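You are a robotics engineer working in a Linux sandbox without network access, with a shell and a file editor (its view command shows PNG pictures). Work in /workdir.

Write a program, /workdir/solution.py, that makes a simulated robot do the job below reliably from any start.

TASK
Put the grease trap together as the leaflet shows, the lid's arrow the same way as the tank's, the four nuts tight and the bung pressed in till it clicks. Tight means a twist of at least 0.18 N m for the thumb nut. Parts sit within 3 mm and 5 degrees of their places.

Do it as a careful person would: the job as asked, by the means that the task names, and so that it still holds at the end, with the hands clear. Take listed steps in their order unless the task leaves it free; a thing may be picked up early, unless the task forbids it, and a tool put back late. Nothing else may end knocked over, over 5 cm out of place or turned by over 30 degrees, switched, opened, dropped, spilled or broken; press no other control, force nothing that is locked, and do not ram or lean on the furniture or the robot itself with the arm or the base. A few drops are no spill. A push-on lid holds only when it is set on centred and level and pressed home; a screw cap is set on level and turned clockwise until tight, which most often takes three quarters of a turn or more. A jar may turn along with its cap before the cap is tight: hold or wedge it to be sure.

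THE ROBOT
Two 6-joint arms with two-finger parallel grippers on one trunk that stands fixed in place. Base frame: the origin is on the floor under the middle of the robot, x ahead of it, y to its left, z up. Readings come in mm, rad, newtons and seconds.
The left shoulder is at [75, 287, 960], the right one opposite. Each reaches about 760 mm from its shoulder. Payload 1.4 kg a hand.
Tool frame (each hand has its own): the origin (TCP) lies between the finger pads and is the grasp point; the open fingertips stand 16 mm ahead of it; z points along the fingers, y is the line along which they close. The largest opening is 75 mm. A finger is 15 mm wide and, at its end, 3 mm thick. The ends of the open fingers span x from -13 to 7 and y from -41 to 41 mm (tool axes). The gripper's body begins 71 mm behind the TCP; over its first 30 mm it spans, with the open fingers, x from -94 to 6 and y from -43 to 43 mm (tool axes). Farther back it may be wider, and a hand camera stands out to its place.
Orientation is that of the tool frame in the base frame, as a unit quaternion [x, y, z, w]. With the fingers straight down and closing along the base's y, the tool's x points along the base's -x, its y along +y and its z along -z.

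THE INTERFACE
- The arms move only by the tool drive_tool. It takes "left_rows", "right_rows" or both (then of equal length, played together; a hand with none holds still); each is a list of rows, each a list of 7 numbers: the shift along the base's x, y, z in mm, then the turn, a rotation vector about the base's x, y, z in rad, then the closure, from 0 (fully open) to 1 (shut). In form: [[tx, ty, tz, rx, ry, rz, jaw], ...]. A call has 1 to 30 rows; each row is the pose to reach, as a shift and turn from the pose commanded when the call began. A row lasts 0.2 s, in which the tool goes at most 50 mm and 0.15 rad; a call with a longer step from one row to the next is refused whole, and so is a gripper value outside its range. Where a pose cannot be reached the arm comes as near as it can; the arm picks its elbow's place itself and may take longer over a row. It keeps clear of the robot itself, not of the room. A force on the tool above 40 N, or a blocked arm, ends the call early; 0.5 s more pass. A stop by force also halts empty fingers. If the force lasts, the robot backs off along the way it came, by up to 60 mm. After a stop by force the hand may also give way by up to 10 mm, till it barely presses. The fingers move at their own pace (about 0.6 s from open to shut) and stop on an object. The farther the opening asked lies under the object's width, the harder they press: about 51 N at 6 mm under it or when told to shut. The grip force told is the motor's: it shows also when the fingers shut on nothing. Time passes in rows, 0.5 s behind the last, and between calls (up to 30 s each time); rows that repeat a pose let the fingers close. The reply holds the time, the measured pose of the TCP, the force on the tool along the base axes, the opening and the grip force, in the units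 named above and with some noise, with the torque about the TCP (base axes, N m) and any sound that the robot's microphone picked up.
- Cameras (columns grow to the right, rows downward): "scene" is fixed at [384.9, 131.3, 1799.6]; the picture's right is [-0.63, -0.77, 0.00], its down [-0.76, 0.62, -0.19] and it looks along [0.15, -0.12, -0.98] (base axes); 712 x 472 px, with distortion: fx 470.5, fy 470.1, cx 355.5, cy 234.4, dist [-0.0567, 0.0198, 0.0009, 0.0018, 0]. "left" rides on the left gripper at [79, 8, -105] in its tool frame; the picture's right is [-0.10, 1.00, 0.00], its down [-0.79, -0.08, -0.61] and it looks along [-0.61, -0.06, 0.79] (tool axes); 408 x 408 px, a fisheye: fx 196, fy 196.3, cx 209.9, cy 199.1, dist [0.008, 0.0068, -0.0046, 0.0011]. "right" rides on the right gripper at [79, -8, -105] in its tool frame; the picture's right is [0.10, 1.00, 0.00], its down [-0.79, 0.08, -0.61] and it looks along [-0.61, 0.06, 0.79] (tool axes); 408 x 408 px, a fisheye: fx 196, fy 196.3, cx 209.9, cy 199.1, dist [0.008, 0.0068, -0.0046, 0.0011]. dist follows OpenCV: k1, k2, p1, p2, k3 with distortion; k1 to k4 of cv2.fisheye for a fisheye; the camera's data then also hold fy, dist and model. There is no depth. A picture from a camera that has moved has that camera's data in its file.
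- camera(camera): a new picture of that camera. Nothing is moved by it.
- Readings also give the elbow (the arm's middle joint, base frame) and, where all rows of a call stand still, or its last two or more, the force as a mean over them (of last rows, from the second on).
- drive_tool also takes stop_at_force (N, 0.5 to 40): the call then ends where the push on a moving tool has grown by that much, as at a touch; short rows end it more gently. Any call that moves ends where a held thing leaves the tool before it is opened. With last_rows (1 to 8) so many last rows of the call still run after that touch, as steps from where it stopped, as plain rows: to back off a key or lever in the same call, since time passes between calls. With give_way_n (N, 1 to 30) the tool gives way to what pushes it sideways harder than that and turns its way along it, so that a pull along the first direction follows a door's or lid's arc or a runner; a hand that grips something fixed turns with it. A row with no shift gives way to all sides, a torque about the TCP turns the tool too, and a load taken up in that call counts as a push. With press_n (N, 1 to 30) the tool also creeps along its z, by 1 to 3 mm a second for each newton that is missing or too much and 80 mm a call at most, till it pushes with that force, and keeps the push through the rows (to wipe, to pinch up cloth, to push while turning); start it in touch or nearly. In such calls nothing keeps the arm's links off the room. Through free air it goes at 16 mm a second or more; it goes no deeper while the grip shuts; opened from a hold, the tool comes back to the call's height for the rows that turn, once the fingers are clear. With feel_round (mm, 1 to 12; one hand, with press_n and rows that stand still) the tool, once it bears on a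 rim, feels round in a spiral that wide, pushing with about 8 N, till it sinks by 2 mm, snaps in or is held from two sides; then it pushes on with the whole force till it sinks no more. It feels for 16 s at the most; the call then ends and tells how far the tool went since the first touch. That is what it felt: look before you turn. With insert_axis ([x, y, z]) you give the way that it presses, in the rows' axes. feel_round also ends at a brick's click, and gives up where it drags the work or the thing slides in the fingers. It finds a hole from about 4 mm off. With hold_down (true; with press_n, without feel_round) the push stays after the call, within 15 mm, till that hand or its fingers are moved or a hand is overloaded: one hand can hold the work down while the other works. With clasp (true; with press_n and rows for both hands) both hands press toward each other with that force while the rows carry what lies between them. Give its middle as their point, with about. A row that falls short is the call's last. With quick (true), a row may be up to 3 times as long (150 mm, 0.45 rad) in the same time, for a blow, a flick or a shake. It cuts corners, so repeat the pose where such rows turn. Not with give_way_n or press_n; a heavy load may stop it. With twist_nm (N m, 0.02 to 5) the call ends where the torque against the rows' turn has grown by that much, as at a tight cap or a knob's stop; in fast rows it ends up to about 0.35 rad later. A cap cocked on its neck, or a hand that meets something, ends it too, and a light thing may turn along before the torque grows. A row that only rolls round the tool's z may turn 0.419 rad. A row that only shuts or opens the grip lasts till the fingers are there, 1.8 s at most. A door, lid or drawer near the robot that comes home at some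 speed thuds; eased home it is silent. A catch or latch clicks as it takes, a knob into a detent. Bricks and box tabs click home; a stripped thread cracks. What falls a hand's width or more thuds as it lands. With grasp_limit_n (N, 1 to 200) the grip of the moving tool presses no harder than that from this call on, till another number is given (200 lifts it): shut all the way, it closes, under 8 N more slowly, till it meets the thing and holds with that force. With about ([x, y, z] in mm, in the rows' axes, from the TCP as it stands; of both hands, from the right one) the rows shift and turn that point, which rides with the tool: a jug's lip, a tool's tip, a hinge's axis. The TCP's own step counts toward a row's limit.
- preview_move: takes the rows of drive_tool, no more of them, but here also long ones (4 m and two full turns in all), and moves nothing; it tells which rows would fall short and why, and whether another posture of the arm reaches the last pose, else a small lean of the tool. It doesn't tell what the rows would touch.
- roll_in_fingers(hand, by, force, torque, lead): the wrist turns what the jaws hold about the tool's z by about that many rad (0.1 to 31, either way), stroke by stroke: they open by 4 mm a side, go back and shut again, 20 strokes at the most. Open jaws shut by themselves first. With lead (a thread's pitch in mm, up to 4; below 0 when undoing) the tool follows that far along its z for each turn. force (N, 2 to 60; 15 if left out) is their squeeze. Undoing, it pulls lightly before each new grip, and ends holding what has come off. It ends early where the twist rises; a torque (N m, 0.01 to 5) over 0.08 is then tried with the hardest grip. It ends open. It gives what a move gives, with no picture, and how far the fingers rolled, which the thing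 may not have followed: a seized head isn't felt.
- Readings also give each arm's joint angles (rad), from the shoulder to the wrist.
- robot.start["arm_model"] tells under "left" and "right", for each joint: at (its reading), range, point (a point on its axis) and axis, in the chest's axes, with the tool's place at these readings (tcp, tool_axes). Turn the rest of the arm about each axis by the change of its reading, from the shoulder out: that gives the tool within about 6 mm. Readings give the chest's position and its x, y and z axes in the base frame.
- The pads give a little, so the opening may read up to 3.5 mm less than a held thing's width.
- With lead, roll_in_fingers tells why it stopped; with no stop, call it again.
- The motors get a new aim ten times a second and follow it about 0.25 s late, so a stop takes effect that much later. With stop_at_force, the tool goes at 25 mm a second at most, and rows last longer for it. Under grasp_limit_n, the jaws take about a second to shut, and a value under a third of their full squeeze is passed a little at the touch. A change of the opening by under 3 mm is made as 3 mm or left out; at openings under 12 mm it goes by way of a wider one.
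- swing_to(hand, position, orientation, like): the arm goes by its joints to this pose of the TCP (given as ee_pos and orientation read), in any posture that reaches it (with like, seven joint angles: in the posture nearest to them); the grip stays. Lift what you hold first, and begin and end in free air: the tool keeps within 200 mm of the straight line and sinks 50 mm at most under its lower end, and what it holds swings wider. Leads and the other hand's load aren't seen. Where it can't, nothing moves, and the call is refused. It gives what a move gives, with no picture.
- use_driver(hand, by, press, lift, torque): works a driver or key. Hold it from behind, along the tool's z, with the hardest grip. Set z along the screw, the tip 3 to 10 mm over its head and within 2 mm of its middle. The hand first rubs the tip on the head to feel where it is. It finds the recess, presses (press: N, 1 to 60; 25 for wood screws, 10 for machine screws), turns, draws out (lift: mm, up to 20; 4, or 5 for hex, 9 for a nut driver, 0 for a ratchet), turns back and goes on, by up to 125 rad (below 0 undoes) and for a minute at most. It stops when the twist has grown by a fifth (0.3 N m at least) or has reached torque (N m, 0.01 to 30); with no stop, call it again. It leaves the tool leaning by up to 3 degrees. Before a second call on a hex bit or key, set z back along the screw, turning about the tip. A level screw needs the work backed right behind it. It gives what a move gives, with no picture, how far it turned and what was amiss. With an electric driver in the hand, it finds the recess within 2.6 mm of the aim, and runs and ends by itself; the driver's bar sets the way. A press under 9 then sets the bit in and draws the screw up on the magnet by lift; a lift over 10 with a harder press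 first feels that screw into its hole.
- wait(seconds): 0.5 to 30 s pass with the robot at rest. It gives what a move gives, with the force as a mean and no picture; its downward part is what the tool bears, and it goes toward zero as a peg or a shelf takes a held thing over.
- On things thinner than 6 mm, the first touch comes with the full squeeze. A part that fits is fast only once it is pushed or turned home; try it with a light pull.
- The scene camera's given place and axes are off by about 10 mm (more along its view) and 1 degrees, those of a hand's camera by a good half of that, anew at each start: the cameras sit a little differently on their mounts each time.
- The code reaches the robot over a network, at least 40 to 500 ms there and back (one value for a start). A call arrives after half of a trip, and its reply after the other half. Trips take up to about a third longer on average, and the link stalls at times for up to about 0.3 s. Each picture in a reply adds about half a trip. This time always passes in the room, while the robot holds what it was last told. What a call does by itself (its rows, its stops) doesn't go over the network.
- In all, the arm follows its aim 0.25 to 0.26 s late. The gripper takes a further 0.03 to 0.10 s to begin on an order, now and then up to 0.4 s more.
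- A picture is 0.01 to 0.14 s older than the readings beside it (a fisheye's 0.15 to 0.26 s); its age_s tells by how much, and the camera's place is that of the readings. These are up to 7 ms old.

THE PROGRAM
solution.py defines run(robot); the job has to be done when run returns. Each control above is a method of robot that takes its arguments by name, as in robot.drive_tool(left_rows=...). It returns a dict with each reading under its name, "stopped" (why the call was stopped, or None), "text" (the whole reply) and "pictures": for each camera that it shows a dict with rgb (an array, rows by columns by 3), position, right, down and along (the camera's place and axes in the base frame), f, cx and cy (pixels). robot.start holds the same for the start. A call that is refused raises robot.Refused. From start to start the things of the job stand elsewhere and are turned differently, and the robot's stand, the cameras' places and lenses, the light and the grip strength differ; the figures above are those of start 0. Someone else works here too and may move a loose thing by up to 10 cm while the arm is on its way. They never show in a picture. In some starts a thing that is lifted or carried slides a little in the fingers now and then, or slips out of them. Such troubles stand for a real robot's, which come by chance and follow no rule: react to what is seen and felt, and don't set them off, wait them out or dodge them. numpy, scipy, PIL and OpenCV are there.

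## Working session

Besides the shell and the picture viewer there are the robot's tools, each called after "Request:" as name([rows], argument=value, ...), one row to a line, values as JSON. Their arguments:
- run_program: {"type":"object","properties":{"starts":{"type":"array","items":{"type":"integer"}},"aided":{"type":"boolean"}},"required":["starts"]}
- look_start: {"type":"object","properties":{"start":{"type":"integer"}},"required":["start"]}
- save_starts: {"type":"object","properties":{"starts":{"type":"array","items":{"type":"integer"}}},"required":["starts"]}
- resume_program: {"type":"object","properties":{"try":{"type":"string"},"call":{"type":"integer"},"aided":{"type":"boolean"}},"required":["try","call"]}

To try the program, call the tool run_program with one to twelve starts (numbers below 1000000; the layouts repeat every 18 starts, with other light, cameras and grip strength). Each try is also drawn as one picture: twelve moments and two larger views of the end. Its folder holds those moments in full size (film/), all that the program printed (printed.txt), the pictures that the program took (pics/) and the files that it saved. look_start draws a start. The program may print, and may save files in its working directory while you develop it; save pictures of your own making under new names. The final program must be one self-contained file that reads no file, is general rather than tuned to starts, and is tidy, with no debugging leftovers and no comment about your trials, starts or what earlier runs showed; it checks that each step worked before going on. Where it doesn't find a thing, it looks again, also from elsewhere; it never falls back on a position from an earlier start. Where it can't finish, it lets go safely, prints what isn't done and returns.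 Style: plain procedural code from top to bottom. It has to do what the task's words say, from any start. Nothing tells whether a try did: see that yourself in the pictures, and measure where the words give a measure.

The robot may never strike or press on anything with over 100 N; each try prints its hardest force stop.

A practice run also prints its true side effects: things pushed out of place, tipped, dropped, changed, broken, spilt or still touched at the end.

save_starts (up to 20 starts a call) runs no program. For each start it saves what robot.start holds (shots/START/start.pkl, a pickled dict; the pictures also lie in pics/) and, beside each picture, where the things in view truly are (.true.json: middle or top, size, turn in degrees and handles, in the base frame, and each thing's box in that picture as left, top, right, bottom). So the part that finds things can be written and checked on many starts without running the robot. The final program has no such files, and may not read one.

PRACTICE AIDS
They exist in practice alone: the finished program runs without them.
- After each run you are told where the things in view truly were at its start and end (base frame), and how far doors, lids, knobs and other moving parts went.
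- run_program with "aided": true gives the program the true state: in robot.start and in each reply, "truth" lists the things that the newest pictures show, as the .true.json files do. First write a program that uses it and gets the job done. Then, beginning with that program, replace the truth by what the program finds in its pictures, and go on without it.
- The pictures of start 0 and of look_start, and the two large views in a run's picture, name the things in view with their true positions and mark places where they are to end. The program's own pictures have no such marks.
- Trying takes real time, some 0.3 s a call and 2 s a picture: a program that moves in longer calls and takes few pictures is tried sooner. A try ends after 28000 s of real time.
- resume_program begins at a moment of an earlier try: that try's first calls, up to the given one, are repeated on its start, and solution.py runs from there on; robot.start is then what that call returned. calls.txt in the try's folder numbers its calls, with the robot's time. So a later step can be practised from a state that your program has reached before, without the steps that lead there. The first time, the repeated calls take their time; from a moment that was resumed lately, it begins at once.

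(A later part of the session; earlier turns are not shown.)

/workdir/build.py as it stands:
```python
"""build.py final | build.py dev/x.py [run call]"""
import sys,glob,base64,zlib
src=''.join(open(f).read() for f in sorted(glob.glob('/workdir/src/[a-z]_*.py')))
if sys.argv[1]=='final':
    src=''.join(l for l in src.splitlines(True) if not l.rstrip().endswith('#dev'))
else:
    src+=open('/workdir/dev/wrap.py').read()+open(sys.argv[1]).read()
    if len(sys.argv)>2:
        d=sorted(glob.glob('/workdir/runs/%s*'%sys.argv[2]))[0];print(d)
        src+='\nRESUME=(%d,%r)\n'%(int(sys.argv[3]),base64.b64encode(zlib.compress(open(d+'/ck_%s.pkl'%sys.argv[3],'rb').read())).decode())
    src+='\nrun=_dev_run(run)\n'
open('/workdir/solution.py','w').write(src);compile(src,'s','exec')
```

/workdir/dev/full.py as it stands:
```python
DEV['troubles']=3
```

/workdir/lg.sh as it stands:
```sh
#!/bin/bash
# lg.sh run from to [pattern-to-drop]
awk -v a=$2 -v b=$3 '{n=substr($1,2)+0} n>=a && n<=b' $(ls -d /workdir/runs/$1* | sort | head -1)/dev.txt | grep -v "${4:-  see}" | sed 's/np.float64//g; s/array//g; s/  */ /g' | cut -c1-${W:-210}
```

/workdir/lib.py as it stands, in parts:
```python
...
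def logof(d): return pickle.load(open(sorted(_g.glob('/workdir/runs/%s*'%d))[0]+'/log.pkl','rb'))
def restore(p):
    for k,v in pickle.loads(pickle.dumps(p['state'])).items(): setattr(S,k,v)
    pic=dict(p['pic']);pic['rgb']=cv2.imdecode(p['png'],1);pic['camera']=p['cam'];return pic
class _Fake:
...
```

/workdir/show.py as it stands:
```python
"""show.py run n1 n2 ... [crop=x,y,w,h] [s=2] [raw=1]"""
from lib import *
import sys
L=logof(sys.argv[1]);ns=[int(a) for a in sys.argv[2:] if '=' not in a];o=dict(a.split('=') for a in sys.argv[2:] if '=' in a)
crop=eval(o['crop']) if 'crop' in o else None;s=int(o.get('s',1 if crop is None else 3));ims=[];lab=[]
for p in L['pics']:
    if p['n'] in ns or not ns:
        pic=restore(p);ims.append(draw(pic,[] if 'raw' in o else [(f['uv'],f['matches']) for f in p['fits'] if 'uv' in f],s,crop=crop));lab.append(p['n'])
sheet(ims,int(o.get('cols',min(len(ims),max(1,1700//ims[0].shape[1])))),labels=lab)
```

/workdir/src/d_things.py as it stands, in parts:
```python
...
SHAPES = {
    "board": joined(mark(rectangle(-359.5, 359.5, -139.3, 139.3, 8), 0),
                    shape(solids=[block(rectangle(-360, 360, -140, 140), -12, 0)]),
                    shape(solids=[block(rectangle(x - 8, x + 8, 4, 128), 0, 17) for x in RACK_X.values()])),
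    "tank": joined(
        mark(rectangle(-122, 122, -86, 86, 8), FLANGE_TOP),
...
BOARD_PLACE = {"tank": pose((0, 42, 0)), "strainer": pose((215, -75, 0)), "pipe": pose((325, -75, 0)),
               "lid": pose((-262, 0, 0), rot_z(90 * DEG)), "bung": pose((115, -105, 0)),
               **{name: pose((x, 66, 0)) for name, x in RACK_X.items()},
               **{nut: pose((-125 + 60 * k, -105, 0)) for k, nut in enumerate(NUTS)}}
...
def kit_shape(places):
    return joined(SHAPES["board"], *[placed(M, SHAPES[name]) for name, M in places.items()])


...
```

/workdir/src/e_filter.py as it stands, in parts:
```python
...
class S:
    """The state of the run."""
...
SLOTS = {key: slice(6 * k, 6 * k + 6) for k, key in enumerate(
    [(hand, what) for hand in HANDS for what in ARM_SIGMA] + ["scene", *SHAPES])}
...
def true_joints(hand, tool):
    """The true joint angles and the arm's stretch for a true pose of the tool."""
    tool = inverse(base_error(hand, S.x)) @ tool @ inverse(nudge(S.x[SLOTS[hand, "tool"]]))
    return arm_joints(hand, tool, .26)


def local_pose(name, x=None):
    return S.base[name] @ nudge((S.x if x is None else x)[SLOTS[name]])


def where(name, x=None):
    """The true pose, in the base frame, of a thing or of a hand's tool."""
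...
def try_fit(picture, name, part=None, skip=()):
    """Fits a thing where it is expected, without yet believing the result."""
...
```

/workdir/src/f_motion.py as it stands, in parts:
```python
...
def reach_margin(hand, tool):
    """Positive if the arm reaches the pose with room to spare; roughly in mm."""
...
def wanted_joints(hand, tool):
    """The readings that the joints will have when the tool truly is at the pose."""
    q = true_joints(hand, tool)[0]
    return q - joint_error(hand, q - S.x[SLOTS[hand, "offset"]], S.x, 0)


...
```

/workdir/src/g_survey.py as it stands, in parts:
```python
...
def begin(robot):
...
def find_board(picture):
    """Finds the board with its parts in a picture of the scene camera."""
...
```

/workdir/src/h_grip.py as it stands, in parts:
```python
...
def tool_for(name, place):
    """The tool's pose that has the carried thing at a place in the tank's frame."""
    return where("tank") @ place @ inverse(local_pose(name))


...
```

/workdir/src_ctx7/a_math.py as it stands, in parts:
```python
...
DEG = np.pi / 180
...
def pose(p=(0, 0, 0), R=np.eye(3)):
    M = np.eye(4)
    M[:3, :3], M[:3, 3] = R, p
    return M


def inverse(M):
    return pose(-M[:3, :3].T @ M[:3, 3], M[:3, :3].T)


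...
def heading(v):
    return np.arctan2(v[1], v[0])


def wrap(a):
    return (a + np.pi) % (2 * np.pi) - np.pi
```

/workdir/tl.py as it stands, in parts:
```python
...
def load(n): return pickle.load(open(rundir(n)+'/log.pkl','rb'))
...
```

```bash
cd /workdir && ls shots | wc -l && cat > s34.py <<'EOF'
exec(open("lib.py").read())
import os,json,time
def log(*a): pass
out=[]
for n in sorted(map(int,os.listdir('shots'))):
    r=_Fake(n); pic=begin(r); ok=find_board(pic)
    t=[t for t in json.load(open(_g.glob('shots/%d/pics/*scene*.true.json'%n)[0])) if 'tank' in t['name']]
    if not t: out.append('%d:%s?'%(n,ok)); continue
    t=t[0]; f=try_fit(pic,'board',kit_shape(BOARD_PLACE),skip=SHAPES)[0]
    out.append('%d:%s %.0f %.0f m%.2f'%(n,ok,np.linalg.norm(where('tank')[:2,3]-t['centre'][:2]),wrap(heading(where('tank')[:3,0])-t['yaw']*DEG)/DEG,f['match']))
print(' | '.join(out))
EOF
time python3 s34.py
```

```text
18Traceback (most recent call last):
  File "/workdir/s34.py", line 7, in <module>
    t=[t for t in json.load(open(_g.glob('shots/%d/pics/*scene*.true.json'%n)[0])) if 'tank' in t['name']]
                                                                                                ~^^^^^^^^
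TypeError: string indices must be integers, not 'str'

real	0m2.605s
user	0m4.550s
sys	0m0.279s
```

```bash
cd /workdir && head -c 300 shots/0/pics/*scene*.true.json; sed -i "s/json.load(open(_g.glob('shots\/%d\/pics\/\*scene\*.true.json'%n)\[0\]))/list(json.load(open(_g.glob('shots\/%d\/pics\/*scene*.true.json'%n)[0])).values())[-1]/" s34.py; time python3 s34.py
```

```text
{"time_s": 0.0, "things": [{"name": "grease trap tank", "centre": [565.0, -80.0, 818.0], "size": [264.0, 172.0, 132.0], "yaw": -93.0, "tilt": 0, "foot_top_z": [752.0, 884.0], "box": [310, 142, 451, 270]}, {"name": "perforated screen", "centre": [576.0, -371.0, 797.0], "size": [3.0, 122.0, 90.0], "ya0:True 16 0 m0.85 | 1:True 13 -1 m0.85 | 2:True 15 -1 m0.85 | 3:True 10 1 m0.84 | 4:True 8 -1 m0.86 | 5:True 8 1 m0.83 | 6:True 8 1 m0.85 | 7:True 3 0 m0.85 | 8:True 21 0 m0.86 | 9:True 7 2 m0.84 | 10:True 12 0 m0.84 | 11:True 17 -1 m0.82 | 12:True 8 -0 m0.83 | 13:True 11 0 m0.85 | 14:True 25 1 m0.85 | 15:True 6 -1 m0.83 | 16:True 26 1 m0.85 | 17:True 7 1 m0.86
real	0m34.290s
user	1m3.463s
sys	0m1.951s
```

```bash
cd /workdir && echo "DEV['troubles']=5" > dev/full.py && python3 build.py dev/full.py
```

```text
(no output)
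```

Request:
run_program(starts=[0,14], aided=true)

```text
start 0: the program ran to its end; ended at 1233 s after 876 calls; force stops 1, the hardest at 40 N; side effects: none; picture: runs/037_start0/film.png
truly, at the start (base frame, mm): grease trap tank middle [565.0, -80.0, 818.0], turned -93.0 degrees; perforated screen middle [576.0, -371.0, 797.0], turned -93.0 degrees; arched baffle middle [580.0, -271.0, 798.0], turned -93.0 degrees; low weir middle [578.0, -321.0, 788.0], turned -93.0 degrees; crumb strainer middle [438.0, -290.0, 798.0], turned -3.0 degrees; outlet pipe middle [433.0, -400.0, 792.0], turned -93.0 degrees; trap lid middle [534.0, 183.0, 768.0], turned -3.0 degrees; thumb nut middle [423.0, 51.0, 761.0], turned -93.0 degrees; thumb nut middle [421.0, -9.0, 761.0], turned -93.0 degrees; thumb nut middle [418.0, -69.0, 761.0], turned -93.0 degrees; thumb nut middle [415.0, -129.0, 761.0], turned -93.0 degrees; inspection bung middle [413.0, -189.0, 765.0], turned -93.0 degrees; white parts board middle [523.0, -78.0, 754.0], turned -93.0 degrees
truly, at the end (base frame, mm): grease trap tank middle [560.0, -60.0, 818.0], turned -92.0 degrees; trap lid middle [560.0, -61.0, 881.0], turned -92.0 degrees; thumb nut middle [423.0, 51.0, 761.0], turned -93.0 degrees; thumb nut middle [483.0, -166.0, 880.0], turned -139.0 degrees; thumb nut middle [631.0, -170.0, 880.0], turned -144.0 degrees; thumb nut middle [637.0, 45.0, 880.0], turned 114.0 degrees; inspection bung middle [412.0, -188.0, 765.0], turned -93.0 degrees; white parts board middle [522.0, -78.0, 754.0], turned -93.0 degrees; grease trap leaflet middle [908.0, -9.0, 873.0], turned -102.0 degrees
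strainer: the strainer does not sit in its place
far left nut: the left arm was stopped: stopped in row 3 (left hand): the force on the tool passed its limit at 40 N (the readings are from after the stop); the commanded pose is now the measured one
far left nut: the left arm was stopped: stopped in row 14 (left hand): the held thing left the tool; the commanded pose is now the measured one
sliding the tank's left end back: the fingers do not get round the tank
near right nut: the right arm was stopped: stopped in row 12 (right hand): the held thing left the tool; the commanded pose is now the measured one
EXC SystemExit()

start 14: the program ran to its end; ended at 521 s after 305 calls; force stops 0; side effects: gt lid is still touched; picture: runs/037_start14/film.png
truly, at the start (base frame, mm): grease trap tank middle [472.0, 393.0, 818.0], turned -37.0 degrees; perforated screen middle [719.0, 240.0, 797.0], turned -37.0 degrees; arched baffle middle [638.0, 299.0, 798.0], turned -37.0 degrees; low weir middle [679.0, 270.0, 788.0], turned -37.0 degrees; crumb strainer middle [575.0, 171.0, 798.0], turned 53.0 degrees; outlet pipe middle [663.0, 106.0, 792.0], turned -37.0 degrees; trap lid middle [236.0, 516.0, 768.0], turned 53.0 degrees; thumb nut middle [284.0, 350.0, 761.0], turned -37.0 degrees; thumb nut middle [332.0, 314.0, 761.0], turned -37.0 degrees; thumb nut middle [380.0, 278.0, 761.0], turned -37.0 degrees; thumb nut middle [428.0, 242.0, 761.0], turned -37.0 degrees; inspection bung middle [476.0, 207.0, 765.0], turned -37.0 degrees; white parts board middle [447.0, 360.0, 754.0], turned -37.0 degrees
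truly, at the end (base frame, mm): grease trap tank middle [472.0, 393.0, 818.0], turned -37.0 degrees; trap lid middle [497.0, 402.0, 894.0], turned -37.0 degrees; thumb nut middle [284.0, 350.0, 761.0], turned -37.0 degrees; thumb nut middle [332.0, 314.0, 761.0], turned -37.0 degrees; thumb nut middle [380.0, 278.0, 761.0], turned -37.0 degrees; thumb nut middle [428.0, 242.0, 761.0], turned -37.0 degrees; inspection bung middle [476.0, 207.0, 765.0], turned -37.0 degrees; white parts board middle [447.0, 360.0, 754.0], turned -37.0 degrees; grease trap leaflet middle [646.0, 622.0, 873.0], turned -40.0 degrees
weir: the weir does not enter its slot
lid: the lid does not go over the studs
lid: the lid does not go over the studs
lid: the lid does not go over the studs
lid: the lid does not go over the studs
EXC SystemExit()
```

```bash
cd /workdir; grep -h "== \|TROUBLE\|] left " runs/037_start14/dev.txt | cut -c1-100 | tail -12; ./lg.sh 037_start14 236 275 "^ \|crept\|  load" | sed 's/\.00//g' | cut -c1-150 | head -70
```

```text
[208] left True [0.4 1.2 0.5]
[208] == done pipe t=305 real=189
[218] == round lid t=318 real=195
[222] == took lid t=324 real=198
[242] TROUBLE lid the lid does not go over the studs
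[242] == trouble lid t=375 real=241
[263] TROUBLE lid the lid does not go over the studs
[263] == trouble lid t=424 real=275
[284] TROUBLE lid the lid does not go over the studs
[284] == trouble lid t=473 real=309
[305] TROUBLE lid the lid does not go over the studs
[305] == trouble lid t=521 real=347
[236] see left tank True 238 0.84 [ 0.3 -0.7 1.4 -0. -0.2 0. ]
[236] truth lid [ 19.9 25. 124. ] yaw 0 tilt 6 | belief [ 20.1 25.5 123.6] yaw -0.3 tilt 5.8
[236] depths [16.8 -4.1 -0.2 20.7] [ 21.6 25.9 123.7] tilt [-5.6 -1.5]
[238] see left tank True 241 0.85 [ 0.4 -0.2 0.3 -0. -0.2 0.1]
[238] truth lid [ 20.9 27. 125. ] yaw 0 tilt 6 | belief [ 21.5 26.4 124.1] yaw -0.9 tilt 6.2
[238] depths [16.6 -5.7 -1.1 21.2] [ 23.1 26.9 124.2] tilt [-5.9 -1.7]
[240] see left tank True 249 0.85 [ 0.1 0.1 0.1 -0. -0.1 0. ]
[240] truth lid [ 18.7 26.6 126. ] yaw 0 tilt 6 | belief [ 18.4 26.4 124.4] yaw -0.4 tilt 6.1
[240] depths [17.2 -5.3 -2.3 20.2] [ 20.1 26.7 124.5] tilt [-6. -1.1]
[242] see left tank True 242 0.85 [-0.1 0.5 0.2 0. -0.1 0. ]
[242] truth lid [ 20.9 27. 126. ] yaw 0 tilt 6 | belief [ 21. 27. 125.4] yaw -0.7 tilt 6.3
[242] TROUBLE lid the lid does not go over the studs
[242] == trouble lid t=375 real=241
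[243] far 0 441.36
[245] see left board True 230 0.87 [-1.9 -0.5 -0.4 -0.1 0.3 -0. ]
[245] see left board True 22 0.89 [ 0.1 0.3 -0. 0. -0. -0.1]
[245] see left tank True 176 0.87 [-1.2 -0.3 -0.3 -0. 0.1 -0.1]
[246] see left tank True 176 0.87 [-0.2 -0. 0. -0. 0. -0. ]
[246] truth lid [ 0.1 -65. 149. ] yaw 0 tilt 1 | belief [ 0. -66.3 150. ] yaw 0.0 tilt 0.1
[249] see left tank True 214 0.86 [ 1.4 1.8 -0.3 0.2 -0.1 0.3]
[249] truth lid [ 22.9 26.1 139. ] yaw 0 tilt 7 | belief [ 23.9 24.8 140.2] yaw -0.7 tilt 7.5
[253] depths [ 5.1 -19.3 -13.5 11. ] [ 23.1 23.7 136.2] tilt [-6.5 -2.3]
[255] see left tank True 253 0.85 [ 1.2 -0.8 1.1 -0. -0.2 -0. ]
[255] truth lid [ 18.7 26.6 124. ] yaw 0 tilt 6 | belief [ 19. 26.1 123.6] yaw -0.6 tilt 5.8
[255] depths [16.8 -4.1 -0.1 20.9] [ 20.6 26.5 123.6] tilt [-5.6 -1.5]
[257] see left tank True 233 0.83 [-0.3 0.1 -0.5 -0. 0. 0. ]
[257] truth lid [ 19.1 24.4 125. ] yaw 0 tilt 6 | belief [ 19.8 23.2 124.2] yaw -0.7 tilt 5.9
[257] depths [17.2 -4.5 -1.7 20. ] [ 21.5 23.5 124.2] tilt [-5.8 -1. ]
[259] see left tank True 241 0.84 [ 0.3 -0.8 0.5 0. -0.1 -0.1]
[259] truth lid [ 17.1 25.4 125. ] yaw 0 tilt 6 | belief [ 17.7 25.2 125. ] yaw -0.2 tilt 6.2
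[259] depths [17.4 -5.6 -3.5 19.5] [ 19.4 25.5 125. ] tilt [-6.1 -0.8]
[261] see left tank True 236 0.83 [-0.2 -0.7 0.4 -0. -0. -0. ]
[261] truth lid [ 18.9 23. 124. ] yaw 0 tilt 5 | belief [ 18.7 23.3 122.4] yaw -0.6 tilt 5.4
[261] depths [18.1 -1.9 0.9 20.9] [ 20.2 23.6 122.5] tilt [-5.3 -1. ]
[263] see left tank True 235 0.83 [ 0. 0.6 0.4 0. -0. 0. ]
[263] truth lid [ 18.3 23.8 126. ] yaw 0 tilt 6 | belief [ 19.3 24.4 124.4] yaw -0.8 tilt 5.6
[263] TROUBLE lid the lid does not go over the studs
[263] == trouble lid t=424 real=275
[264] far 0 440.46
[266] see left board True 237 0.88 [-1.1 0.3 0. 0. 0.1 -0. ]
[266] see left board True 22 0.89 [ 0.1 0. -0.2 -0. -0. -0. ]
[266] see left tank True 178 0.88 [-0.7 0.6 -0. 0. 0.1 -0.1]
[267] see left tank True 181 0.88 [ 0.1 0.7 0.2 0. -0. -0. ]
[267] truth lid [ -1.6 -67.6 146. ] yaw 0 tilt 1 | belief [ -0.6 -69.2 148.1] yaw -0.0 tilt 0.3
[270] see left tank True 216 0.87 [ 0.5 1.3 -0.3 0.1 -0. 0.3]
[270] truth lid [ 21.3 24.8 140. ] yaw 0 tilt 7 | belief [ 22.8 23.8 140.8] yaw -0.7 tilt 7.2
[274] depths [ 5.3 -20.2 -13.8 11.7] [ 23.7 25.4 136.2] tilt [-6.8 -2.5]
```

```bash
cd /workdir && grep -h "== \|TROUBLE\|] left \|!!" runs/037_start0/dev.txt | cut -c1-130 | tail -42
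```

```text
[207] left True [3.4 0.6 0.9]
[207] TROUBLE strainer the strainer does not sit in its place
[207] == trouble strainer t=273 real=183
[227] == round strainer t=299 real=193
[230] == took strainer t=304 real=196
[254] left True [0.4 2.3 0.2]
[254] == done strainer t=324 real=212
[262] == round pipe t=338 real=220
[266] == took pipe t=343 real=223
[290] left True [0.8 1.4 0.3]
[290] == done pipe t=366 real=240
[304] == round lid t=384 real=248
[308] == took lid t=389 real=251
[329] left True [ 1.  -0.6  0.1]
[329] == done lid t=431 real=284
[343] == round nut 4 t=453 real=299
[347] == took nut 4 t=458 real=301
[357] left True [ 0.8 -7.   0.2]
[357] == nut placed 0 t=474 real=314
[365] !! stopped in row 3 (left hand): the force on the tool passed its limit at 40 N (the readings are from after the stop); the 
[365] TROUBLE far left nut the left arm was stopped: stopped in row 3 (left hand): the force on the tool passed its limit at 40 N 
[365] == trouble far left nut t=487 real=320
[496] !! stopped in row 14 (left hand): the held thing left the tool; the commanded pose is now the measured one
[496] TROUBLE far left nut the left arm was stopped: stopped in row 14 (left hand): the held thing left the tool; the commanded po
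[496] == trouble far left nut t=701 real=485
[517] == done far left nut t=737 real=511
[540] TROUBLE sliding the tank's left end back the fingers do not get round the tank
[540] == trouble sliding the tank's left end back t=756 real=524
[573] == done sliding the tank's left end back t=792 real=549
[583] == round nut 3 t=807 real=559
[587] == took nut 3 t=812 real=561
[600] left True [ 1.9 -5.6  0.1]
[600] == nut placed 1 t=829 real=573
[745] == done far right nut t=1029 real=695
[745] == done sliding the tank's right end back t=1029 real=695
[757] == round nut 2 t=1049 real=707
[761] == took nut 2 t=1053 real=710
[775] left True [ 1.  -6.6  0.6]
[775] == nut placed 2 t=1071 real=723
[876] !! stopped in row 12 (right hand): the held thing left the tool; the commanded pose is now the measured one
[876] TROUBLE near right nut the right arm was stopped: stopped in row 12 (right hand): the held thing left the tool; the commande
[876] == trouble near right nut t=1233 real=828
```

```bash
cd /workdir && grep -h "!!\|plan lid" runs/037_start14/dev.txt | cut -c1-330 | tail -8; cat > s35.py <<'EOF'
from lib import *
import sys
np.set_printoptions(precision=3,suppress=True,linewidth=200)
L=logof(sys.argv[1])
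for c in L['calls']:
    if int(sys.argv[2])<=c['n']<=int(sys.argv[3]) and c['name']=='drive_tool':
        h='left' if 'left_rows' in c['k'] else 'right';o=c['out']
        print(c['n'],len(c['k'][h+'_rows']),np.array(c['k'][h+'_rows'][-1]),'q',np.array(o[h+'_joint angles']),'F',o[h+'_contact_force'],o[h+'_opening'],o['time_s'])
        if len(sys.argv)>4: print('    ',[l[:200] for l in o['text'].split('\n') if 'allow' in l])
EOF
python3 s35.py 037_start14 243 256 1 | cut -c1-330
```

```text
[208] plan lid 17.08 left lean 0.0 [-2.5  0.  16. ] 5.00 take reach/room 163 9.60 short 0 leave reach/room [41, 20] 13.40
243 4 [ 1.003 -1.705 29.646  0.028 -0.076 -0.009  1.   ] q [-0.15   0.934  0.     0.703  1.487  1.585 -0.813] F [1.1, 0.4, -3.1] 15.8 377.4
     ["left joints allow a turn about the tool's z of: [1.222, -0.175]"]
244 9 [-75.47  -61.694  -8.738   0.024   0.204   0.007   1.   ] q [-0.012  0.686  0.     1.138  1.454  1.628 -0.67 ] F [-0.3, 0.3, -1.2] 15.8 380.0
     ["left joints allow a turn about the tool's z of: [1.396, -2.793]"]
247 8 [40.719 58.541  2.076  0.027 -0.089 -0.006  1.   ] q [-0.124  0.815  0.     0.909  1.468  1.646 -0.778] F [-5.5, -0.9, -3.5] 15.8 383.5
     ["left joints allow a turn about the tool's z of: [1.222, -0.524]"]
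248 6 [37.476  3.776 -9.662 -0.068 -0.074 -0.002  1.   ] q [-0.147  0.981  0.     0.627  1.532  1.587 -0.805] F [-3.6, -0.8, -2.8] 15.8 385.4
     ["left joints allow a turn about the tool's z of: [1.222, 0.0]"]
250 1 [-4.47  -0.292 -3.334 -0.001  0.017  0.025  1.   ] q [-0.148  0.981  0.     0.632  1.529  1.588 -0.798] F [5.8, 0.0, -0.7] 15.8 386.9
     ["left joints allow a turn about the tool's z of: [1.222, 0.0]"]
251 1 [-1.299 -0.486 -1.027  0.     0.007 -0.003  1.   ] q [-0.148  0.976  0.     0.667  1.513  1.588 -0.798] F [7.3, 2.0, -1.5] 15.8 388.1
     ["left joints allow a turn about the tool's z of: [1.222, 0.0]"]
252 1 [ 0.952 -0.084 13.523  0.006 -0.03  -0.002  1.   ] q [-0.148  0.977  0.     0.648  1.527  1.588 -0.798] F [6.0, 1.1, -1.2] 15.8 389.0
     ["left joints allow a turn about the tool's z of: [1.222, 0.0]"]
253 1 [ 0.228 -0.281 -1.272  0.001  0.002  0.004  1.   ] q [-0.148  0.974  0.     0.654  1.522  1.588 -0.798] F [5.2, 0.3, -1.3] 15.8 389.9
     ["left joints allow a turn about the tool's z of: [1.222, 0.0]"]
254 28 [  0.264  -4.346 -18.11   -0.026   0.036  -0.03    1.   ] q [-0.148  0.998  0.     0.656  1.515  1.587 -0.812] F [5.9, 0.8, 0.3] 15.8 396.2
     ["left joints allow a turn about the tool's z of: [1.222, 0.0]"]
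256 28 [ 0.168 -2.08   1.131 -0.006 -0.003 -0.     1.   ] q [-0.147  0.993  0.     0.665  1.515  1.58  -0.812] F [-6.3, -0.8, -3.3] 15.8 403.3
     ["left joints allow a turn about the tool's z of: [1.222, 0.0]"]
```

```bash
cd /workdir && ./lg.sh 037_start14 218 226 "^ \|crept" | cut -c1-170; cat > s36.py <<'EOF'
from lib import *
np.set_printoptions(precision=3,suppress=True,linewidth=200)
L=logof('037_start14');p=[p for p in L['pics'] if p['n']==246][0];restore(p)
print('grip',inverse(local_pose('lid')),S.grip)
for z in (114,132,146):
    T=tool_for('lid',pose((0,0,z)));print(z,reach_margin('left',T),true_joints('left',T),wanted_joints('left',T))
    T=where('tank')@pose((0,0,z))@S.grip;print(z,reach_margin('left',T),true_joints('left',T),wanted_joints('left',T))
print(S.x[SLOTS['left','offset']],S.x[SLOTS['left','base']])
EOF
python3 s36.py
```

```text
[218] see left board True 707 0.85 [ 0. -0. -0. -0. 0. -0.]
[218] see left board True 99 0.88 [ 0. -0.1 -0. -0. -0. -0. ]
[218] see left tank True 151 0.81 [ 0.2 -0.1 -0.1 -0. 0. -0. ]
[218] see left lid True 405 0.86 [ 0. 0. 0.1 -0. -0. 0. ]
[218] closing in [ 0. -0.1 -0.3 0.2 -0.4 0.2] F [-0.6 -1. -0.2] T [ 4. 0. -5.] open 35.20 grip 0.00 lag [ -1.3 -14.5 3.2 -6.5 3.3 10.1]
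[218] closed in [ 0. -0.1 -0.3 0.2 -0.4 0.2]
[218] == round lid t=318 real=195
[219] shut F [ 1.6 1.3 -0.5] T [-6. 9. -2.] open 15.80 grip 54.20 lag [ 0.2 -11.6 2.3 -3.1 1.9 11.1]
[220] lifted 0.00 27.11 [-0.2 -0.2 -1.1 -0. 0.3 -0.1] F [ 0.1 -0.3 -3.6] T [ 0. 2. -4.] open 15.80 grip 53.80 lag [ 0.3 -14. -5.2 -2.6 0.6 3.7]
[222] see left board True 455 0.83 [-0. -0.5 -0.1 -0.1 0. -0. ]
[222] see left board True 79 0.82 [-0. -0. 0. -0. 0. 0.]
[222] see left lid True 392 0.86 [-0.9 -0.1 -0.2 0.1 -0. 0.2]
[222] load lid (393 0.86 76.9 [-0.1 -0.1 -0. 0. -0. 0. ]) (394 0.86 77.1 [-0.1 -0.1 -0. 0. -0. 0. ])
[222] truth lid [-261.7 -43.2 37. ] yaw 91.00 tilt 0 | belief [-262.8 -42.5 38.4] yaw 90.3 tilt 0.1
[222] == took lid t=324 real=198
[224] see left board True 205 0.83 [ 0.1 0.3 -0.2 0. -0. 0.1]
[224] see left board True 14 0.88 [ 0. -0.1 -0.1 -0. -0. -0. ]
[224] see left tank True 161 0.85 [-0.4 0.3 -0.3 -0. -0. 0.2]
[225] see left tank True 166 0.85 [-0. 0. -0.1 -0. -0. 0.1]
[225] load lid (399 0.42 -9.1 [ 0.1 0.4 0. -0.1 0. 0. ]) (360 0.88 62.0 [ 5.4 -0.1 -0.2 0. -15.9 -0.2])
[225] SLID
[225] truth lid [-14. -69.4 152. ] yaw 0.00 tilt 12 | belief [-14.6 -70.3 153.6] yaw -0.2 tilt 12.2
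grip [[-0.996 -0.    -0.084  1.021]
 [-0.     1.     0.     0.17 ]
 [ 0.084  0.    -0.996 27.014]
 [ 0.     0.     0.     1.   ]] [[-0.996  0.     0.087 -1.379]
 [ 0.     1.     0.     0.   ]
 [-0.087  0.    -0.996 26.136]
 [ 0.     0.     0.     1.   ]]
114 -2.3084528767858603 (array([-0.128,  0.93 ,  0.872,  1.42 ,  1.63 , -0.765]), np.float64(490.70784442095527)) [-0.123  0.919  0.872  1.48   1.639 -0.778]
114 40.54475023734699 (array([-0.175,  0.762,  1.144,  1.196,  1.509, -0.812]), np.float64(464.455249762653)) [-0.17   0.751  1.144  1.254  1.518 -0.826]
132 -17.85752692884438 (array([-0.128,  0.937,  0.787,  1.497,  1.63 , -0.765]), np.float64(497.0918764557954)) [-0.123  0.926  0.786  1.558  1.639 -0.778]
132 28.767430813060557 (array([-0.175,  0.757,  1.08 ,  1.264,  1.509, -0.812]), np.float64(471.45779465580796)) [-0.17   0.746  1.08   1.323  1.518 -0.826]
146 -31.543846504500184 (array([-0.129,  0.952,  0.704,  1.566,  1.63 , -0.765]), np.float64(502.4471271919046)) [-0.123  0.941  0.703  1.626  1.639 -0.779]
146 17.50160266916613 (array([-0.175,  0.759,  1.022,  1.321,  1.509, -0.812]), np.float64(477.3026632470552)) [-0.17   0.748  1.022  1.379  1.518 -0.826]
[-0.007 -0.002  0.007 -0.057 -0.009  0.011] [-21.486 -14.089   0.255   0.006  -0.013   0.   ]
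```

```bash
cd /workdir && ./lg.sh 037_start0 357 366 "^ \|crept\|  load" | cut -c1-200; python3 s35.py 037_start0 358 366 | cut -c1-200;  ./lg.sh 037_start0 366 517 "^ \|crept\|  load\|  see" | sed 's/open.*grip/g/; s/yaw.*|/|/; s/yaw.*//' | grep -v truth | cut -c1-150 | sed -n '1,4p;18,40p'; python3 s35.py 037_start0 490 497 | cut -c1-200
```

```text
[357] see left tank True 196 0.85 [ 0. 0.4 0.4 0.1 -0. 0.1]
[357] see left lid True 239 0.84 [ 0.2 -0. -0.1 -0. -0. 0. ]
[357] see left nut 4 True 59 0.76 [-0.4 0.1 -0. 0.1 -0.1 0. ]
[357] see left left True 129 0.85 [ 0. -0. -0. -0.1 -0. -0.1]
[357] truth nut 4 [-108. 74.1 125. ] yaw -60.00 tilt 0 | belief [-107.3 74.2 125. ] yaw -0.5 tilt 0.2
[357] left True [ 0.8 -7. 0.2]
[357] == nut placed 0 t=474 real=314
[357] stroke 40.00 45.00 -45.00
[359] see left tank True 52 0.87 [ 0.9 2.3 0.7 0.2 -0.2 0.3]
[359] see left lid True 202 0.80 [-0. -1.2 0.7 0.2 0. -0.3]
[359] see left nut 4 True 58 0.61 [-0.5 -0.4 0.4 0.1 0.1 0. ]
[359] see left left True 129 0.88 [-0. 0. 0. 0. -0. 0.]
[361] see left tank True 29 0.85 [ 0.6 0.1 -0.2 0. -0. 0. ]
[361] see left lid True 200 0.79 [-0.3 -0.4 -0.1 -0. -0. -0.1]
[361] see left nut 4 True 59 0.62 [-0.2 0. -0.2 0.1 0.2 0. ]
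[361] see left left True 129 0.88 [-0. 0. 0. 0. -0. -0.]
[364] turned 0.25 False 0.04 0.10 5.31 [3.7 8.1 0. ] open 26.90 grip 11.70 lag [ -4.8 40.8 -13.6 42.1 10.7 -15.2]
[364] truth nut 4 [-108. 74.1 125. ] yaw -60.00 tilt 0 | belief [-107.8 73.9 125.3] yaw -0.5 tilt 0.3
[365] !! stopped in row 3 (left hand): the force on the tool passed its limit at 40 N (the readings are from after the stop); the commanded pose is now the measured one
[365] TROUBLE far left nut the left arm was stopped: stopped in row 3 (left hand): the force on the tool passed its limit at 40 N (the readings are from after the stop); the commanded pose is now the 
[365] == trouble far left nut t=487 real=320
358 15 [ -4.614  -6.679 -21.035  -0.043   0.045   0.912   0.467] q [0.569 1.021 0.    0.607 0.984 2.107 0.763] F [1.6, -0.5, 0.9] 39.3 478.5
360 4 [ 3.091  4.572 -4.563 -0.006 -0.033  0.014  0.467] q [0.567 0.99  0.    0.761 0.867 2.108 0.764] F [4.6, -2.8, -0.1] 39.3 480.2
362 1 [ 0.423  0.485  3.355  0.001 -0.006  0.001  0.467] q [0.569 0.984 0.    0.77  0.864 2.117 0.766] F [-4.7, 4.2, -1.4] 39.3 481.6
363 1 [ 2.566 -0.928  3.838 -0.002 -0.013  0.002  0.467] q [0.567 0.983 0.    0.744 0.867 2.126 0.764] F [6.6, -5.8, 0.6] 39.3 482.5
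364 7 [ -3.32   11.558 -32.274   0.103   0.064  -1.584   1.   ] q [ 0.361  0.981  0.     0.757  0.853  1.066 -0.747] F [-10.5, 3.9, 0.8] 26.9 485.6
365 6 [ -2.379 -15.489  15.529  -0.064  -0.042   1.571   0.467] q [ 0.375  0.92   0.     0.923  0.71   1.155 -0.588] F [3.4, -0.6, 0.6] 40.0 486.9
366 3 [-1.681 -4.655  6.757 -0.073 -0.003 -0.073  0.467] q [ 0.361  0.92   0.     0.925  0.705  1.059 -0.63 ] F [0.4, -0.3, 0.0] 40.0 488.1
[367] far 0 578.55
[367] stroke 40.00 45.00 -45.00
[374] turned 0.25 False -0.10 0.10 5.09 [1.5 0.6 0. ] g 9.60 lag [-1.7 20.1 5.9 16. 8.2 -1.9]
[379] turned 0.50 False -0.06 0.09 4.89 [1.1 5.4 0. ] g 9.50 lag [-4.5 16.5 -7.2 32.7 3.2 -4.8]
[433] turned 4.00 False -0.10 0.11 1.08 [2.3 0.9 0. ] g 10.10 lag [-4.8 13.1 12.6 17.6 8.4 -2.2]
[436] turned 4.25 False -0.02 0.10 0.90 [1.7 0.8 0. ] g 12.70 lag [ -5.6 26.1 -11.2 32.3 5.7 -8.4]
[440] turned 4.50 False -0.01 0.09 0.59 [2.2 0.5 0. ] g 10.80 lag [ -4.8 33.8 -25.1 47.6 8.6 -9.8]
[444] turned 4.75 True -0.10 0.01 0.19 [5.2 0.2 0. ] g 37.10 lag [-7.9 2.5 36.9 8. 18.1 -3.8]
[449] turned 5.00 True -0.02 0.14 0.24 [3.6 2.7 0. ] g 38.20 lag [-6.2 6. 20.5 15.4 6.2 -8.5]
[453] turned 5.25 True 0.01 0.09 0.02 [2. 1.2 0. ] g 39.50 lag [ -4.5 27.3 -7. 30.7 6.2 -11.6]
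[457] turned 5.50 True -0.02 0.09 -0.43 [3.3 0.6 0. ] g 38.50 lag [-7.5 15.6 8.7 22.8 8.2 -8.9]
[462] turned 5.75 True 0.04 0.13 -0.58 [1.7 0.3 0. ] g 38.00 lag [ -5.1 20.2 3.1 24. 0. -13.7]
[465] turned 6.00 True 0.17 0.37 -0.59 [2.2 0.9 0. ] g 39.50 lag [ -7.9 7.4 27.8 5.6 -3.5 -25. ]
[469] turned 6.25 True 0.19 0.45 -0.76 [2.3 0.7 0. ] g 41.20 lag [ -6.1 14.6 13.1 21.2 -2.5 -26.5]
[474] turned 6.50 True 0.21 0.33 -0.74 [3.3 2.6 0. ] g 39.60 lag [ -7.5 17.7 17. 19.4 -2.9 -28.9]
[479] turned 6.75 True 0.19 0.33 -0.87 [2.9 1.4 0. ] g 36.60 lag [ -8. 15.5 7.8 26.5 -4. -26.6]
[483] turned 7.00 True 0.09 0.20 -0.98 [3.8 0.6 0. ] g 38.20 lag [ -6.1 11.8 20.7 19.3 3. -18.7]
[488] turned 7.25 True 0.12 0.33 -0.99 [3.1 0.9 0. ] g 39.00 lag [ -9.1 18.7 3. 28.9 0.5 -20.8]
[491] turned 7.50 True 0.08 0.23 -0.97 [3.3 0.2 0. ] g 37.90 lag [ -6.5 15.2 11.9 22.7 3.1 -17.7]
[496] !! stopped in row 14 (left hand): the held thing left the tool; the commanded pose is now the measured one
[496] TROUBLE far left nut the left arm was stopped: stopped in row 14 (left hand): the held thing left the tool; the commanded pose is now the measur
[496] == trouble far left nut t=701 real=485
[498] far 0 578.34
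[498] stroke 40.00 45.00 -45.00
[505] turned 0.25 True 0.23 0.29 -0.96 [3. 0.1 0. ] g 39.70 lag [-10.5 28.3 -11.7 36.2 -7.3 -29.6]
[510] turned 0.50 True 0.35 0.45 -1.02 [1.7 0.3 0. ] g 38.50 lag [ -9.5 31.7 -17.1 40.8 -17.9 -39.1]
[515] turned 0.75 True 0.34 0.52 -1.00 [1.7 1.6 0. ] g 36.10 lag [-10.9 23.3 -4. 30.8 -20.7 -37.5]
491 17 [  1.43   15.522 -15.957   0.067   0.046  -1.576   1.   ] q [ 0.36   1.007  0.     0.757  0.853  1.072 -0.754] F [-8.2, 0.8, 0.4] 26.5 693.1
492 6 [ -1.766 -15.648  16.058  -0.066  -0.046   1.576   0.467] q [0.565 0.956 0.    0.855 0.789 2.096 0.754] F [-7.9, 6.2, -1.6] 39.4 695.0
494 1 [-2.08   3.231 -4.15   0.011  0.006  0.002  0.467] q [0.567 0.958 0.    0.85  0.796 2.101 0.752] F [-4.1, 4.4, -0.4] 39.4 696.1
495 1 [ 9.914 -4.172  6.209 -0.021 -0.05   0.004  0.467] q [0.567 0.962 0.    0.845 0.764 2.108 0.754] F [1.9, -0.9, 1.7] 39.4 696.9
496 17 [ -5.228  15.891 -17.507   0.107   0.07   -1.579   1.   ] q [ 0.412  0.843  0.     1.07   0.466  1.278 -0.353] F [0.7, -0.3, 0.0] 0.0 701.1
497 3 [ 1.504 -1.752  4.797 -0.001 -0.02   0.018  0.84 ] q [ 0.417  0.843  0.     1.077  0.466  1.302 -0.346] F [3.7, -1.4, 0.8] 12.1 702.5
```

```bash
cd /workdir && for r in "453 517" "690 745" "840 876"; do ./lg.sh 037_start0 $r "^ \|crept\|  load\|  see" | grep "turned\|truth\|stroke" | sed 's/open.*grip/g/; s/| belief.*//; s/lag.*//; s/truth nut//' | tr '\n' ' ' | sed 's/\[[0-9]*\] turned/\n&/g' | cut -c1-150; echo; done; grep -h stroke runs/037_start0/dev.txt; grep -l "cmd" runs/*/dev.txt
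```

```text
[453] turned 5.25 True 0.01 0.09 0.02 [2. 1.2 0. ] g 39.50  [453]  4 [-108. 74.1 120. ] yaw 211.00 tilt 0  
[457] turned 5.50 True -0.02 0.09 -0.43 [3.3 0.6 0. ] g 38.50  [457]  4 [-108. 74.1 119. ] yaw 120.00 tilt 0  
[462] turned 5.75 True 0.04 0.13 -0.58 [1.7 0.3 0. ] g 38.00  [462]  4 [-108. 74.1 119. ] yaw 29.00 tilt 0  
[465] turned 6.00 True 0.17 0.37 -0.59 [2.2 0.9 0. ] g 39.50  [465]  4 [-108. 74.1 119. ] yaw -62.00 tilt 0  
[469] turned 6.25 True 0.19 0.45 -0.76 [2.3 0.7 0. ] g 41.20  [469]  4 [-108. 74.1 119. ] yaw 252.00 tilt 0  
[474] turned 6.50 True 0.21 0.33 -0.74 [3.3 2.6 0. ] g 39.60  [474]  4 [-108. 74.1 119. ] yaw 250.00 tilt 0  
[479] turned 6.75 True 0.19 0.33 -0.87 [2.9 1.4 0. ] g 36.60  [479]  4 [-108. 74.1 119. ] yaw 249.00 tilt 0  
[483] turned 7.00 True 0.09 0.20 -0.98 [3.8 0.6 0. ] g 38.20  [483]  4 [-108. 74.1 119. ] yaw 228.00 tilt 0  
[488] turned 7.25 True 0.12 0.33 -0.99 [3.1 0.9 0. ] g 39.00  [488]  4 [-108. 74.1 119. ] yaw 228.00 tilt 0  
[491] turned 7.50 True 0.08 0.23 -0.97 [3.3 0.2 0. ] g 37.90  [491]  4 [-108. 74.1 119. ] yaw 227.00 tilt 0  [498] stroke 40.00 45.00 -45.00 
[505] turned 0.25 True 0.23 0.29 -0.96 [3. 0.1 0. ] g 39.70  [505]  4 [-108. 74.1 119. ] yaw 226.00 tilt 0  
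[510] turned 0.50 True 0.35 0.45 -1.02 [1.7 0.3 0. ] g 38.50  [510]  4 [-108. 74.1 119. ] yaw 226.00 tilt 0  
[515] turned 0.75 True 0.34 0.52 -1.00 [1.7 1.6 0. ] g 36.10  [515]  4 [-108. 74.1 119. ] yaw 217.00 tilt 0  


[694] turned 4.22 False -0.03 0.15 2.11 [1.4 2.8 0. ] g 13.80  [694]  3 [107.5 74.8 121. ] yaw 7.00 tilt 0  
[699] turned 4.44 False -0.03 0.11 1.56 [1.5 3.6 0. ] g 12.30  [699]  3 [107.5 74.8 121. ] yaw -72.00 tilt 0  
[704] turned 4.67 False -0.04 0.14 1.35 [1.6 4.4 0. ] g 10.60  [704]  3 [107.5 74.8 121. ] yaw 208.00 tilt 0  
[709] turned 4.89 False 0.02 0.12 1.12 [2.9 1.3 0. ] g 7.90  [709]  3 [107.5 74.8 120. ] yaw 128.00 tilt 0  
[713] turned 5.11 False -0.05 0.14 0.86 [1.6 2.4 0. ] g 12.60  [713]  3 [107.5 74.8 120. ] yaw 49.00 tilt 0  
[718] turned 5.33 False -0.06 0.11 0.65 [1.2 3.7 0. ] g 9.30  [718]  3 [107.5 74.8 120. ] yaw -31.00 tilt 0  
[723] turned 5.56 False -0.07 0.08 0.60 [2.2 2.4 0. ] g 10.30  [723]  3 [107.5 74.8 120. ] yaw 251.00 tilt 0  
[728] turned 5.78 False -0.05 0.16 0.44 [2.5 2.7 0. ] g 11.40  [728]  3 [107.5 74.8 119. ] yaw 171.00 tilt 0  
[733] turned 6.00 True 0.02 0.05 0.27 [2.8 0.8 0. ] g 39.80  [733]  3 [107.5 74.8 119. ] yaw 90.00 tilt 0  
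[738] turned 6.22 True 0.33 0.33 -0.24 [0.1 2.9 0. ] g 41.50  [738]  3 [107.5 74.8 119. ] yaw 11.00 tilt 0  
[743] turned 6.44 True 0.27 0.38 -0.05 [1.1 1.4 0. ] g 42.40  [743]  3 [107.5 74.8 119. ] yaw -51.00 tilt 0  


[841] turned 4.78 True 0.00 0.06 0.40 [0.8 1.2 0. ] g 38.80  [841]  2 [108.6 -73.3 120. ] yaw 177.00 tilt 0  
[846] turned 5.03 True 0.03 0.06 0.26 [1.2 0.1 0. ] g 37.10  [846]  2 [108.7 -74.3 120. ] yaw 87.00 tilt 0  
[851] turned 5.28 True 0.01 0.07 0.08 [2. 0.5 0. ] g 40.20  [851]  2 [108.6 -73.3 120. ] yaw -3.00 tilt 0  
[856] turned 5.53 True -0.03 0.03 -0.19 [1.3 0.3 0. ] g 39.00  [856]  2 [108.6 -73.3 120. ] yaw 267.00 tilt 0  
[861] turned 5.78 True -0.03 0.09 -0.50 [2.5 0.5 0. ] g 39.80  [861]  2 [108.6 -73.3 119. ] yaw 177.00 tilt 0  
[866] turned 6.03 True 0.08 0.11 -0.85 [1.3 0.2 0. ] g 37.40  [866]  2 [108.6 -73.3 119. ] yaw 87.00 tilt 0  
[871] turned 6.28 True 0.26 0.31 -1.06 [1. 1. 0.] g 35.90  [871]  2 [108.6 -73.3 119. ] yaw -3.00 tilt 0  

[357] stroke 40.00 45.00 -45.00
[367] stroke 40.00 45.00 -45.00
[498] stroke 40.00 45.00 -45.00
[600] stroke 40.00 40.00 -40.00
[775] stroke 10.00 70.00 -70.00
runs/024_start11/dev.txt
runs/025_start11/dev.txt
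```

```bash
cd /workdir && grep -h cmd runs/025_start11/dev.txt | sed 's/\[[^]]*\] F.*open/ open/; s/\.00//g' | cut -c1-150 | tail -22; ./lg.sh 037_start0 871 876 "^ \|crept\|  load\|  see"| cut -c1-200; python3 s35.py 037_start0 871 876 | cut -c1-200; python3 show.py 037_start0 468 478 487 493 873 crop=104,60,200,200 s=2 raw=1
```

```text
[288] 200 cmd 24.64 is 25.91 nut -130 -87 0.39 0.18  open 26.40 grip 56.20 lag [ -5.4 -14.1   7.2  -4.8 -11.1 -30.6]
[290] 200 cmd 20.63 is 22.01 nut -134 -87 0.36 0.17  open 26.40 grip 56.10 lag [ -6.2 -12.4   1.4   2.6 -12.5 -30.6]
[292] 200 cmd 16.62 is 18.33 nut -138 -87 0.44 0.22  open 26.40 grip 55.50 lag [ -6.6 -18.1  -7.9  -2.6 -14.9 -37.3]
[294] 200 cmd 12.61 is 14.42 nut -142 -87 0.40 0.27  open 26.40 grip 55.70 lag [ -7.  -13.9   4.3  -1.  -17.1 -38.4]
[296] 200 cmd 8.59 is 10.19 nut -146 -87 0.46 0.34  open 26.40 grip 55.50 lag [ -6.  -16.5 -15.3   5.1 -13.2 -33.9]
[298] 200 cmd 4.58 is 6.39 nut -150 -87 0.46 0.39  open 26.40 grip 56.60 lag [ -6.7 -18.5 -10.    0.1 -16.2 -38.1]
[300] 200 cmd 0.57 is 2.59 nut -154 -87 0.56 0.44  open 26.40 grip 55.80 lag [ -8.  -14.1  -9.    2.6 -21.8 -42.4]
[302] 200 cmd -3.44 is -1.28 nut -158 -87 0.84 0.50  open 26.40 grip 56 lag [ -7.8  -9.7 -21.6  18.  -22.1 -44.5]
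[304] 200 cmd -7.45 is -5.44 nut -162 -87 0.94 0.57  open 26.40 grip 55.90 lag [ -7.9   0.  -20.2  16.9 -20.7 -42.3]
[306] 200 cmd -11.46 is -9.62 nut -166 -87 0.84 0.63  open 26.40 grip 56.30 lag [ -8.    1.6 -13.8  10.6 -20.1 -39.1]
[308] 200 cmd -15.47 is -13.52 nut -170 -87 1.01 0.70  open 26.40 grip 55.90 lag [ -7.9  -5.6 -21.2  17.8 -20.2 -41.4]
[310] 200 cmd -19.48 is -17.31 nut -174 -87 1.25 0.77  open 26.40 grip 56.10 lag [ -7.4  11.  -17.9  14.9 -20.2 -44.2]
[312] 200 cmd -23.49 is -21.31 nut -178 -87 1.14 0.84  open 26.40 grip 56.20 lag [ -7.2   9.1 -13.3  11.1 -19.9 -44. ]
[314] 200 cmd -27.50 is -25.11 nut 179 -87 1.47 0.91  open 26.40 grip 56.10 lag [ -7.5  11.3 -18.1  16.4 -20.4 -48. ]
[316] 200 cmd -31.51 is -29.27 nut 174 -87 1.23 0.97  open 26.40 grip 55.70 lag [ -8.6   7.5 -12.4  11.3 -22.2 -46. ]
[318] 200 cmd -35.52 is -32.96 nut 171 -87 2.05 1.04  open 26.40 grip 55.90 lag [ -8.   14.3 -25.1  24.  -21.6 -52.2]
[320] 200 cmd -39.53 is -35.51 nut 169 -87 1.94 1.10  open 26.40 grip 55.80 lag [ -9.6  10.1 -16.3  18.5 -31.1 -76.9]
[322] 200 cmd -43.54 is -39.33 nut 169 -87 1.35 1.22  open 26.50 grip 56.20 lag [ -6.4   5.   -6.3   7.8 -23.9 -75.1]
[324] 200 cmd -47.56 is -43.57 nut 169 -87 1.41 1.31  open 26.70 grip 56.20 lag [ -6.4   5.9  -7.1   7.4 -24.5 -71.3]
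[326] 200 cmd -51.57 is -48.12 nut 168 -87 1.50 1.40  open 26.70 grip 56.80 lag [ -6.4   6.9  -8.9   8.4 -23.3 -62.8]
[871] turned 6.28 True 0.26 0.31 -1.06 [1. 1. 0.] open 26.40 grip 35.90 lag [-6.5 17.8 -4.3 16.4 11.4 34.1]
[871] truth nut 2 [108.6 -73.3 119. ] yaw -3.00 tilt 0 | belief [107.4 -74.9 118.9] yaw 0.1 tilt 1.5
[876] !! stopped in row 12 (right hand): the held thing left the tool; the commanded pose is now the measured one
[876] TROUBLE near right nut the right arm was stopped: stopped in row 12 (right hand): the held thing left the tool; the commanded pose is now the measured one
[876] == trouble near right nut t=1233 real=828
[876] EXC 
[876] end real=828
871 17 [-1.913 -3.072 -6.786 -0.05   0.04  -1.588  1.   ] q [0.283 0.735 0.    1.162 1.093 1.606 0.326] F [1.9, 0.4, 3.2] 26.4 1225.1
872 6 [-4.917  6.595 10.126  0.064 -0.02   1.602  0.467] q [ 0.328  0.714  0.     1.201  1.189  1.408 -1.161] F [3.9, 0.1, 0.3] 40.5 1226.9
874 1 [ 9.227  8.345  6.48   0.028 -0.054  0.012  0.467] q [ 0.34   0.702  0.     1.208  1.147  1.393 -1.162] F [4.3, 0.2, 0.4] 40.5 1228.0
875 1 [ -1.043 -13.043  -1.585  -0.031   0.012  -0.023   0.467] q [ 0.333  0.695  0.     1.222  1.143  1.407 -1.164] F [3.9, 1.5, 0.1] 40.5 1228.8
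876 17 [ -3.537  -0.731 -14.937  -0.026   0.049  -1.589   1.   ] q [ 0.309  0.731  0.     1.159  1.005  1.524 -0.138] F [-1.1, -0.1, -0.6] 0.0 1232.9
```

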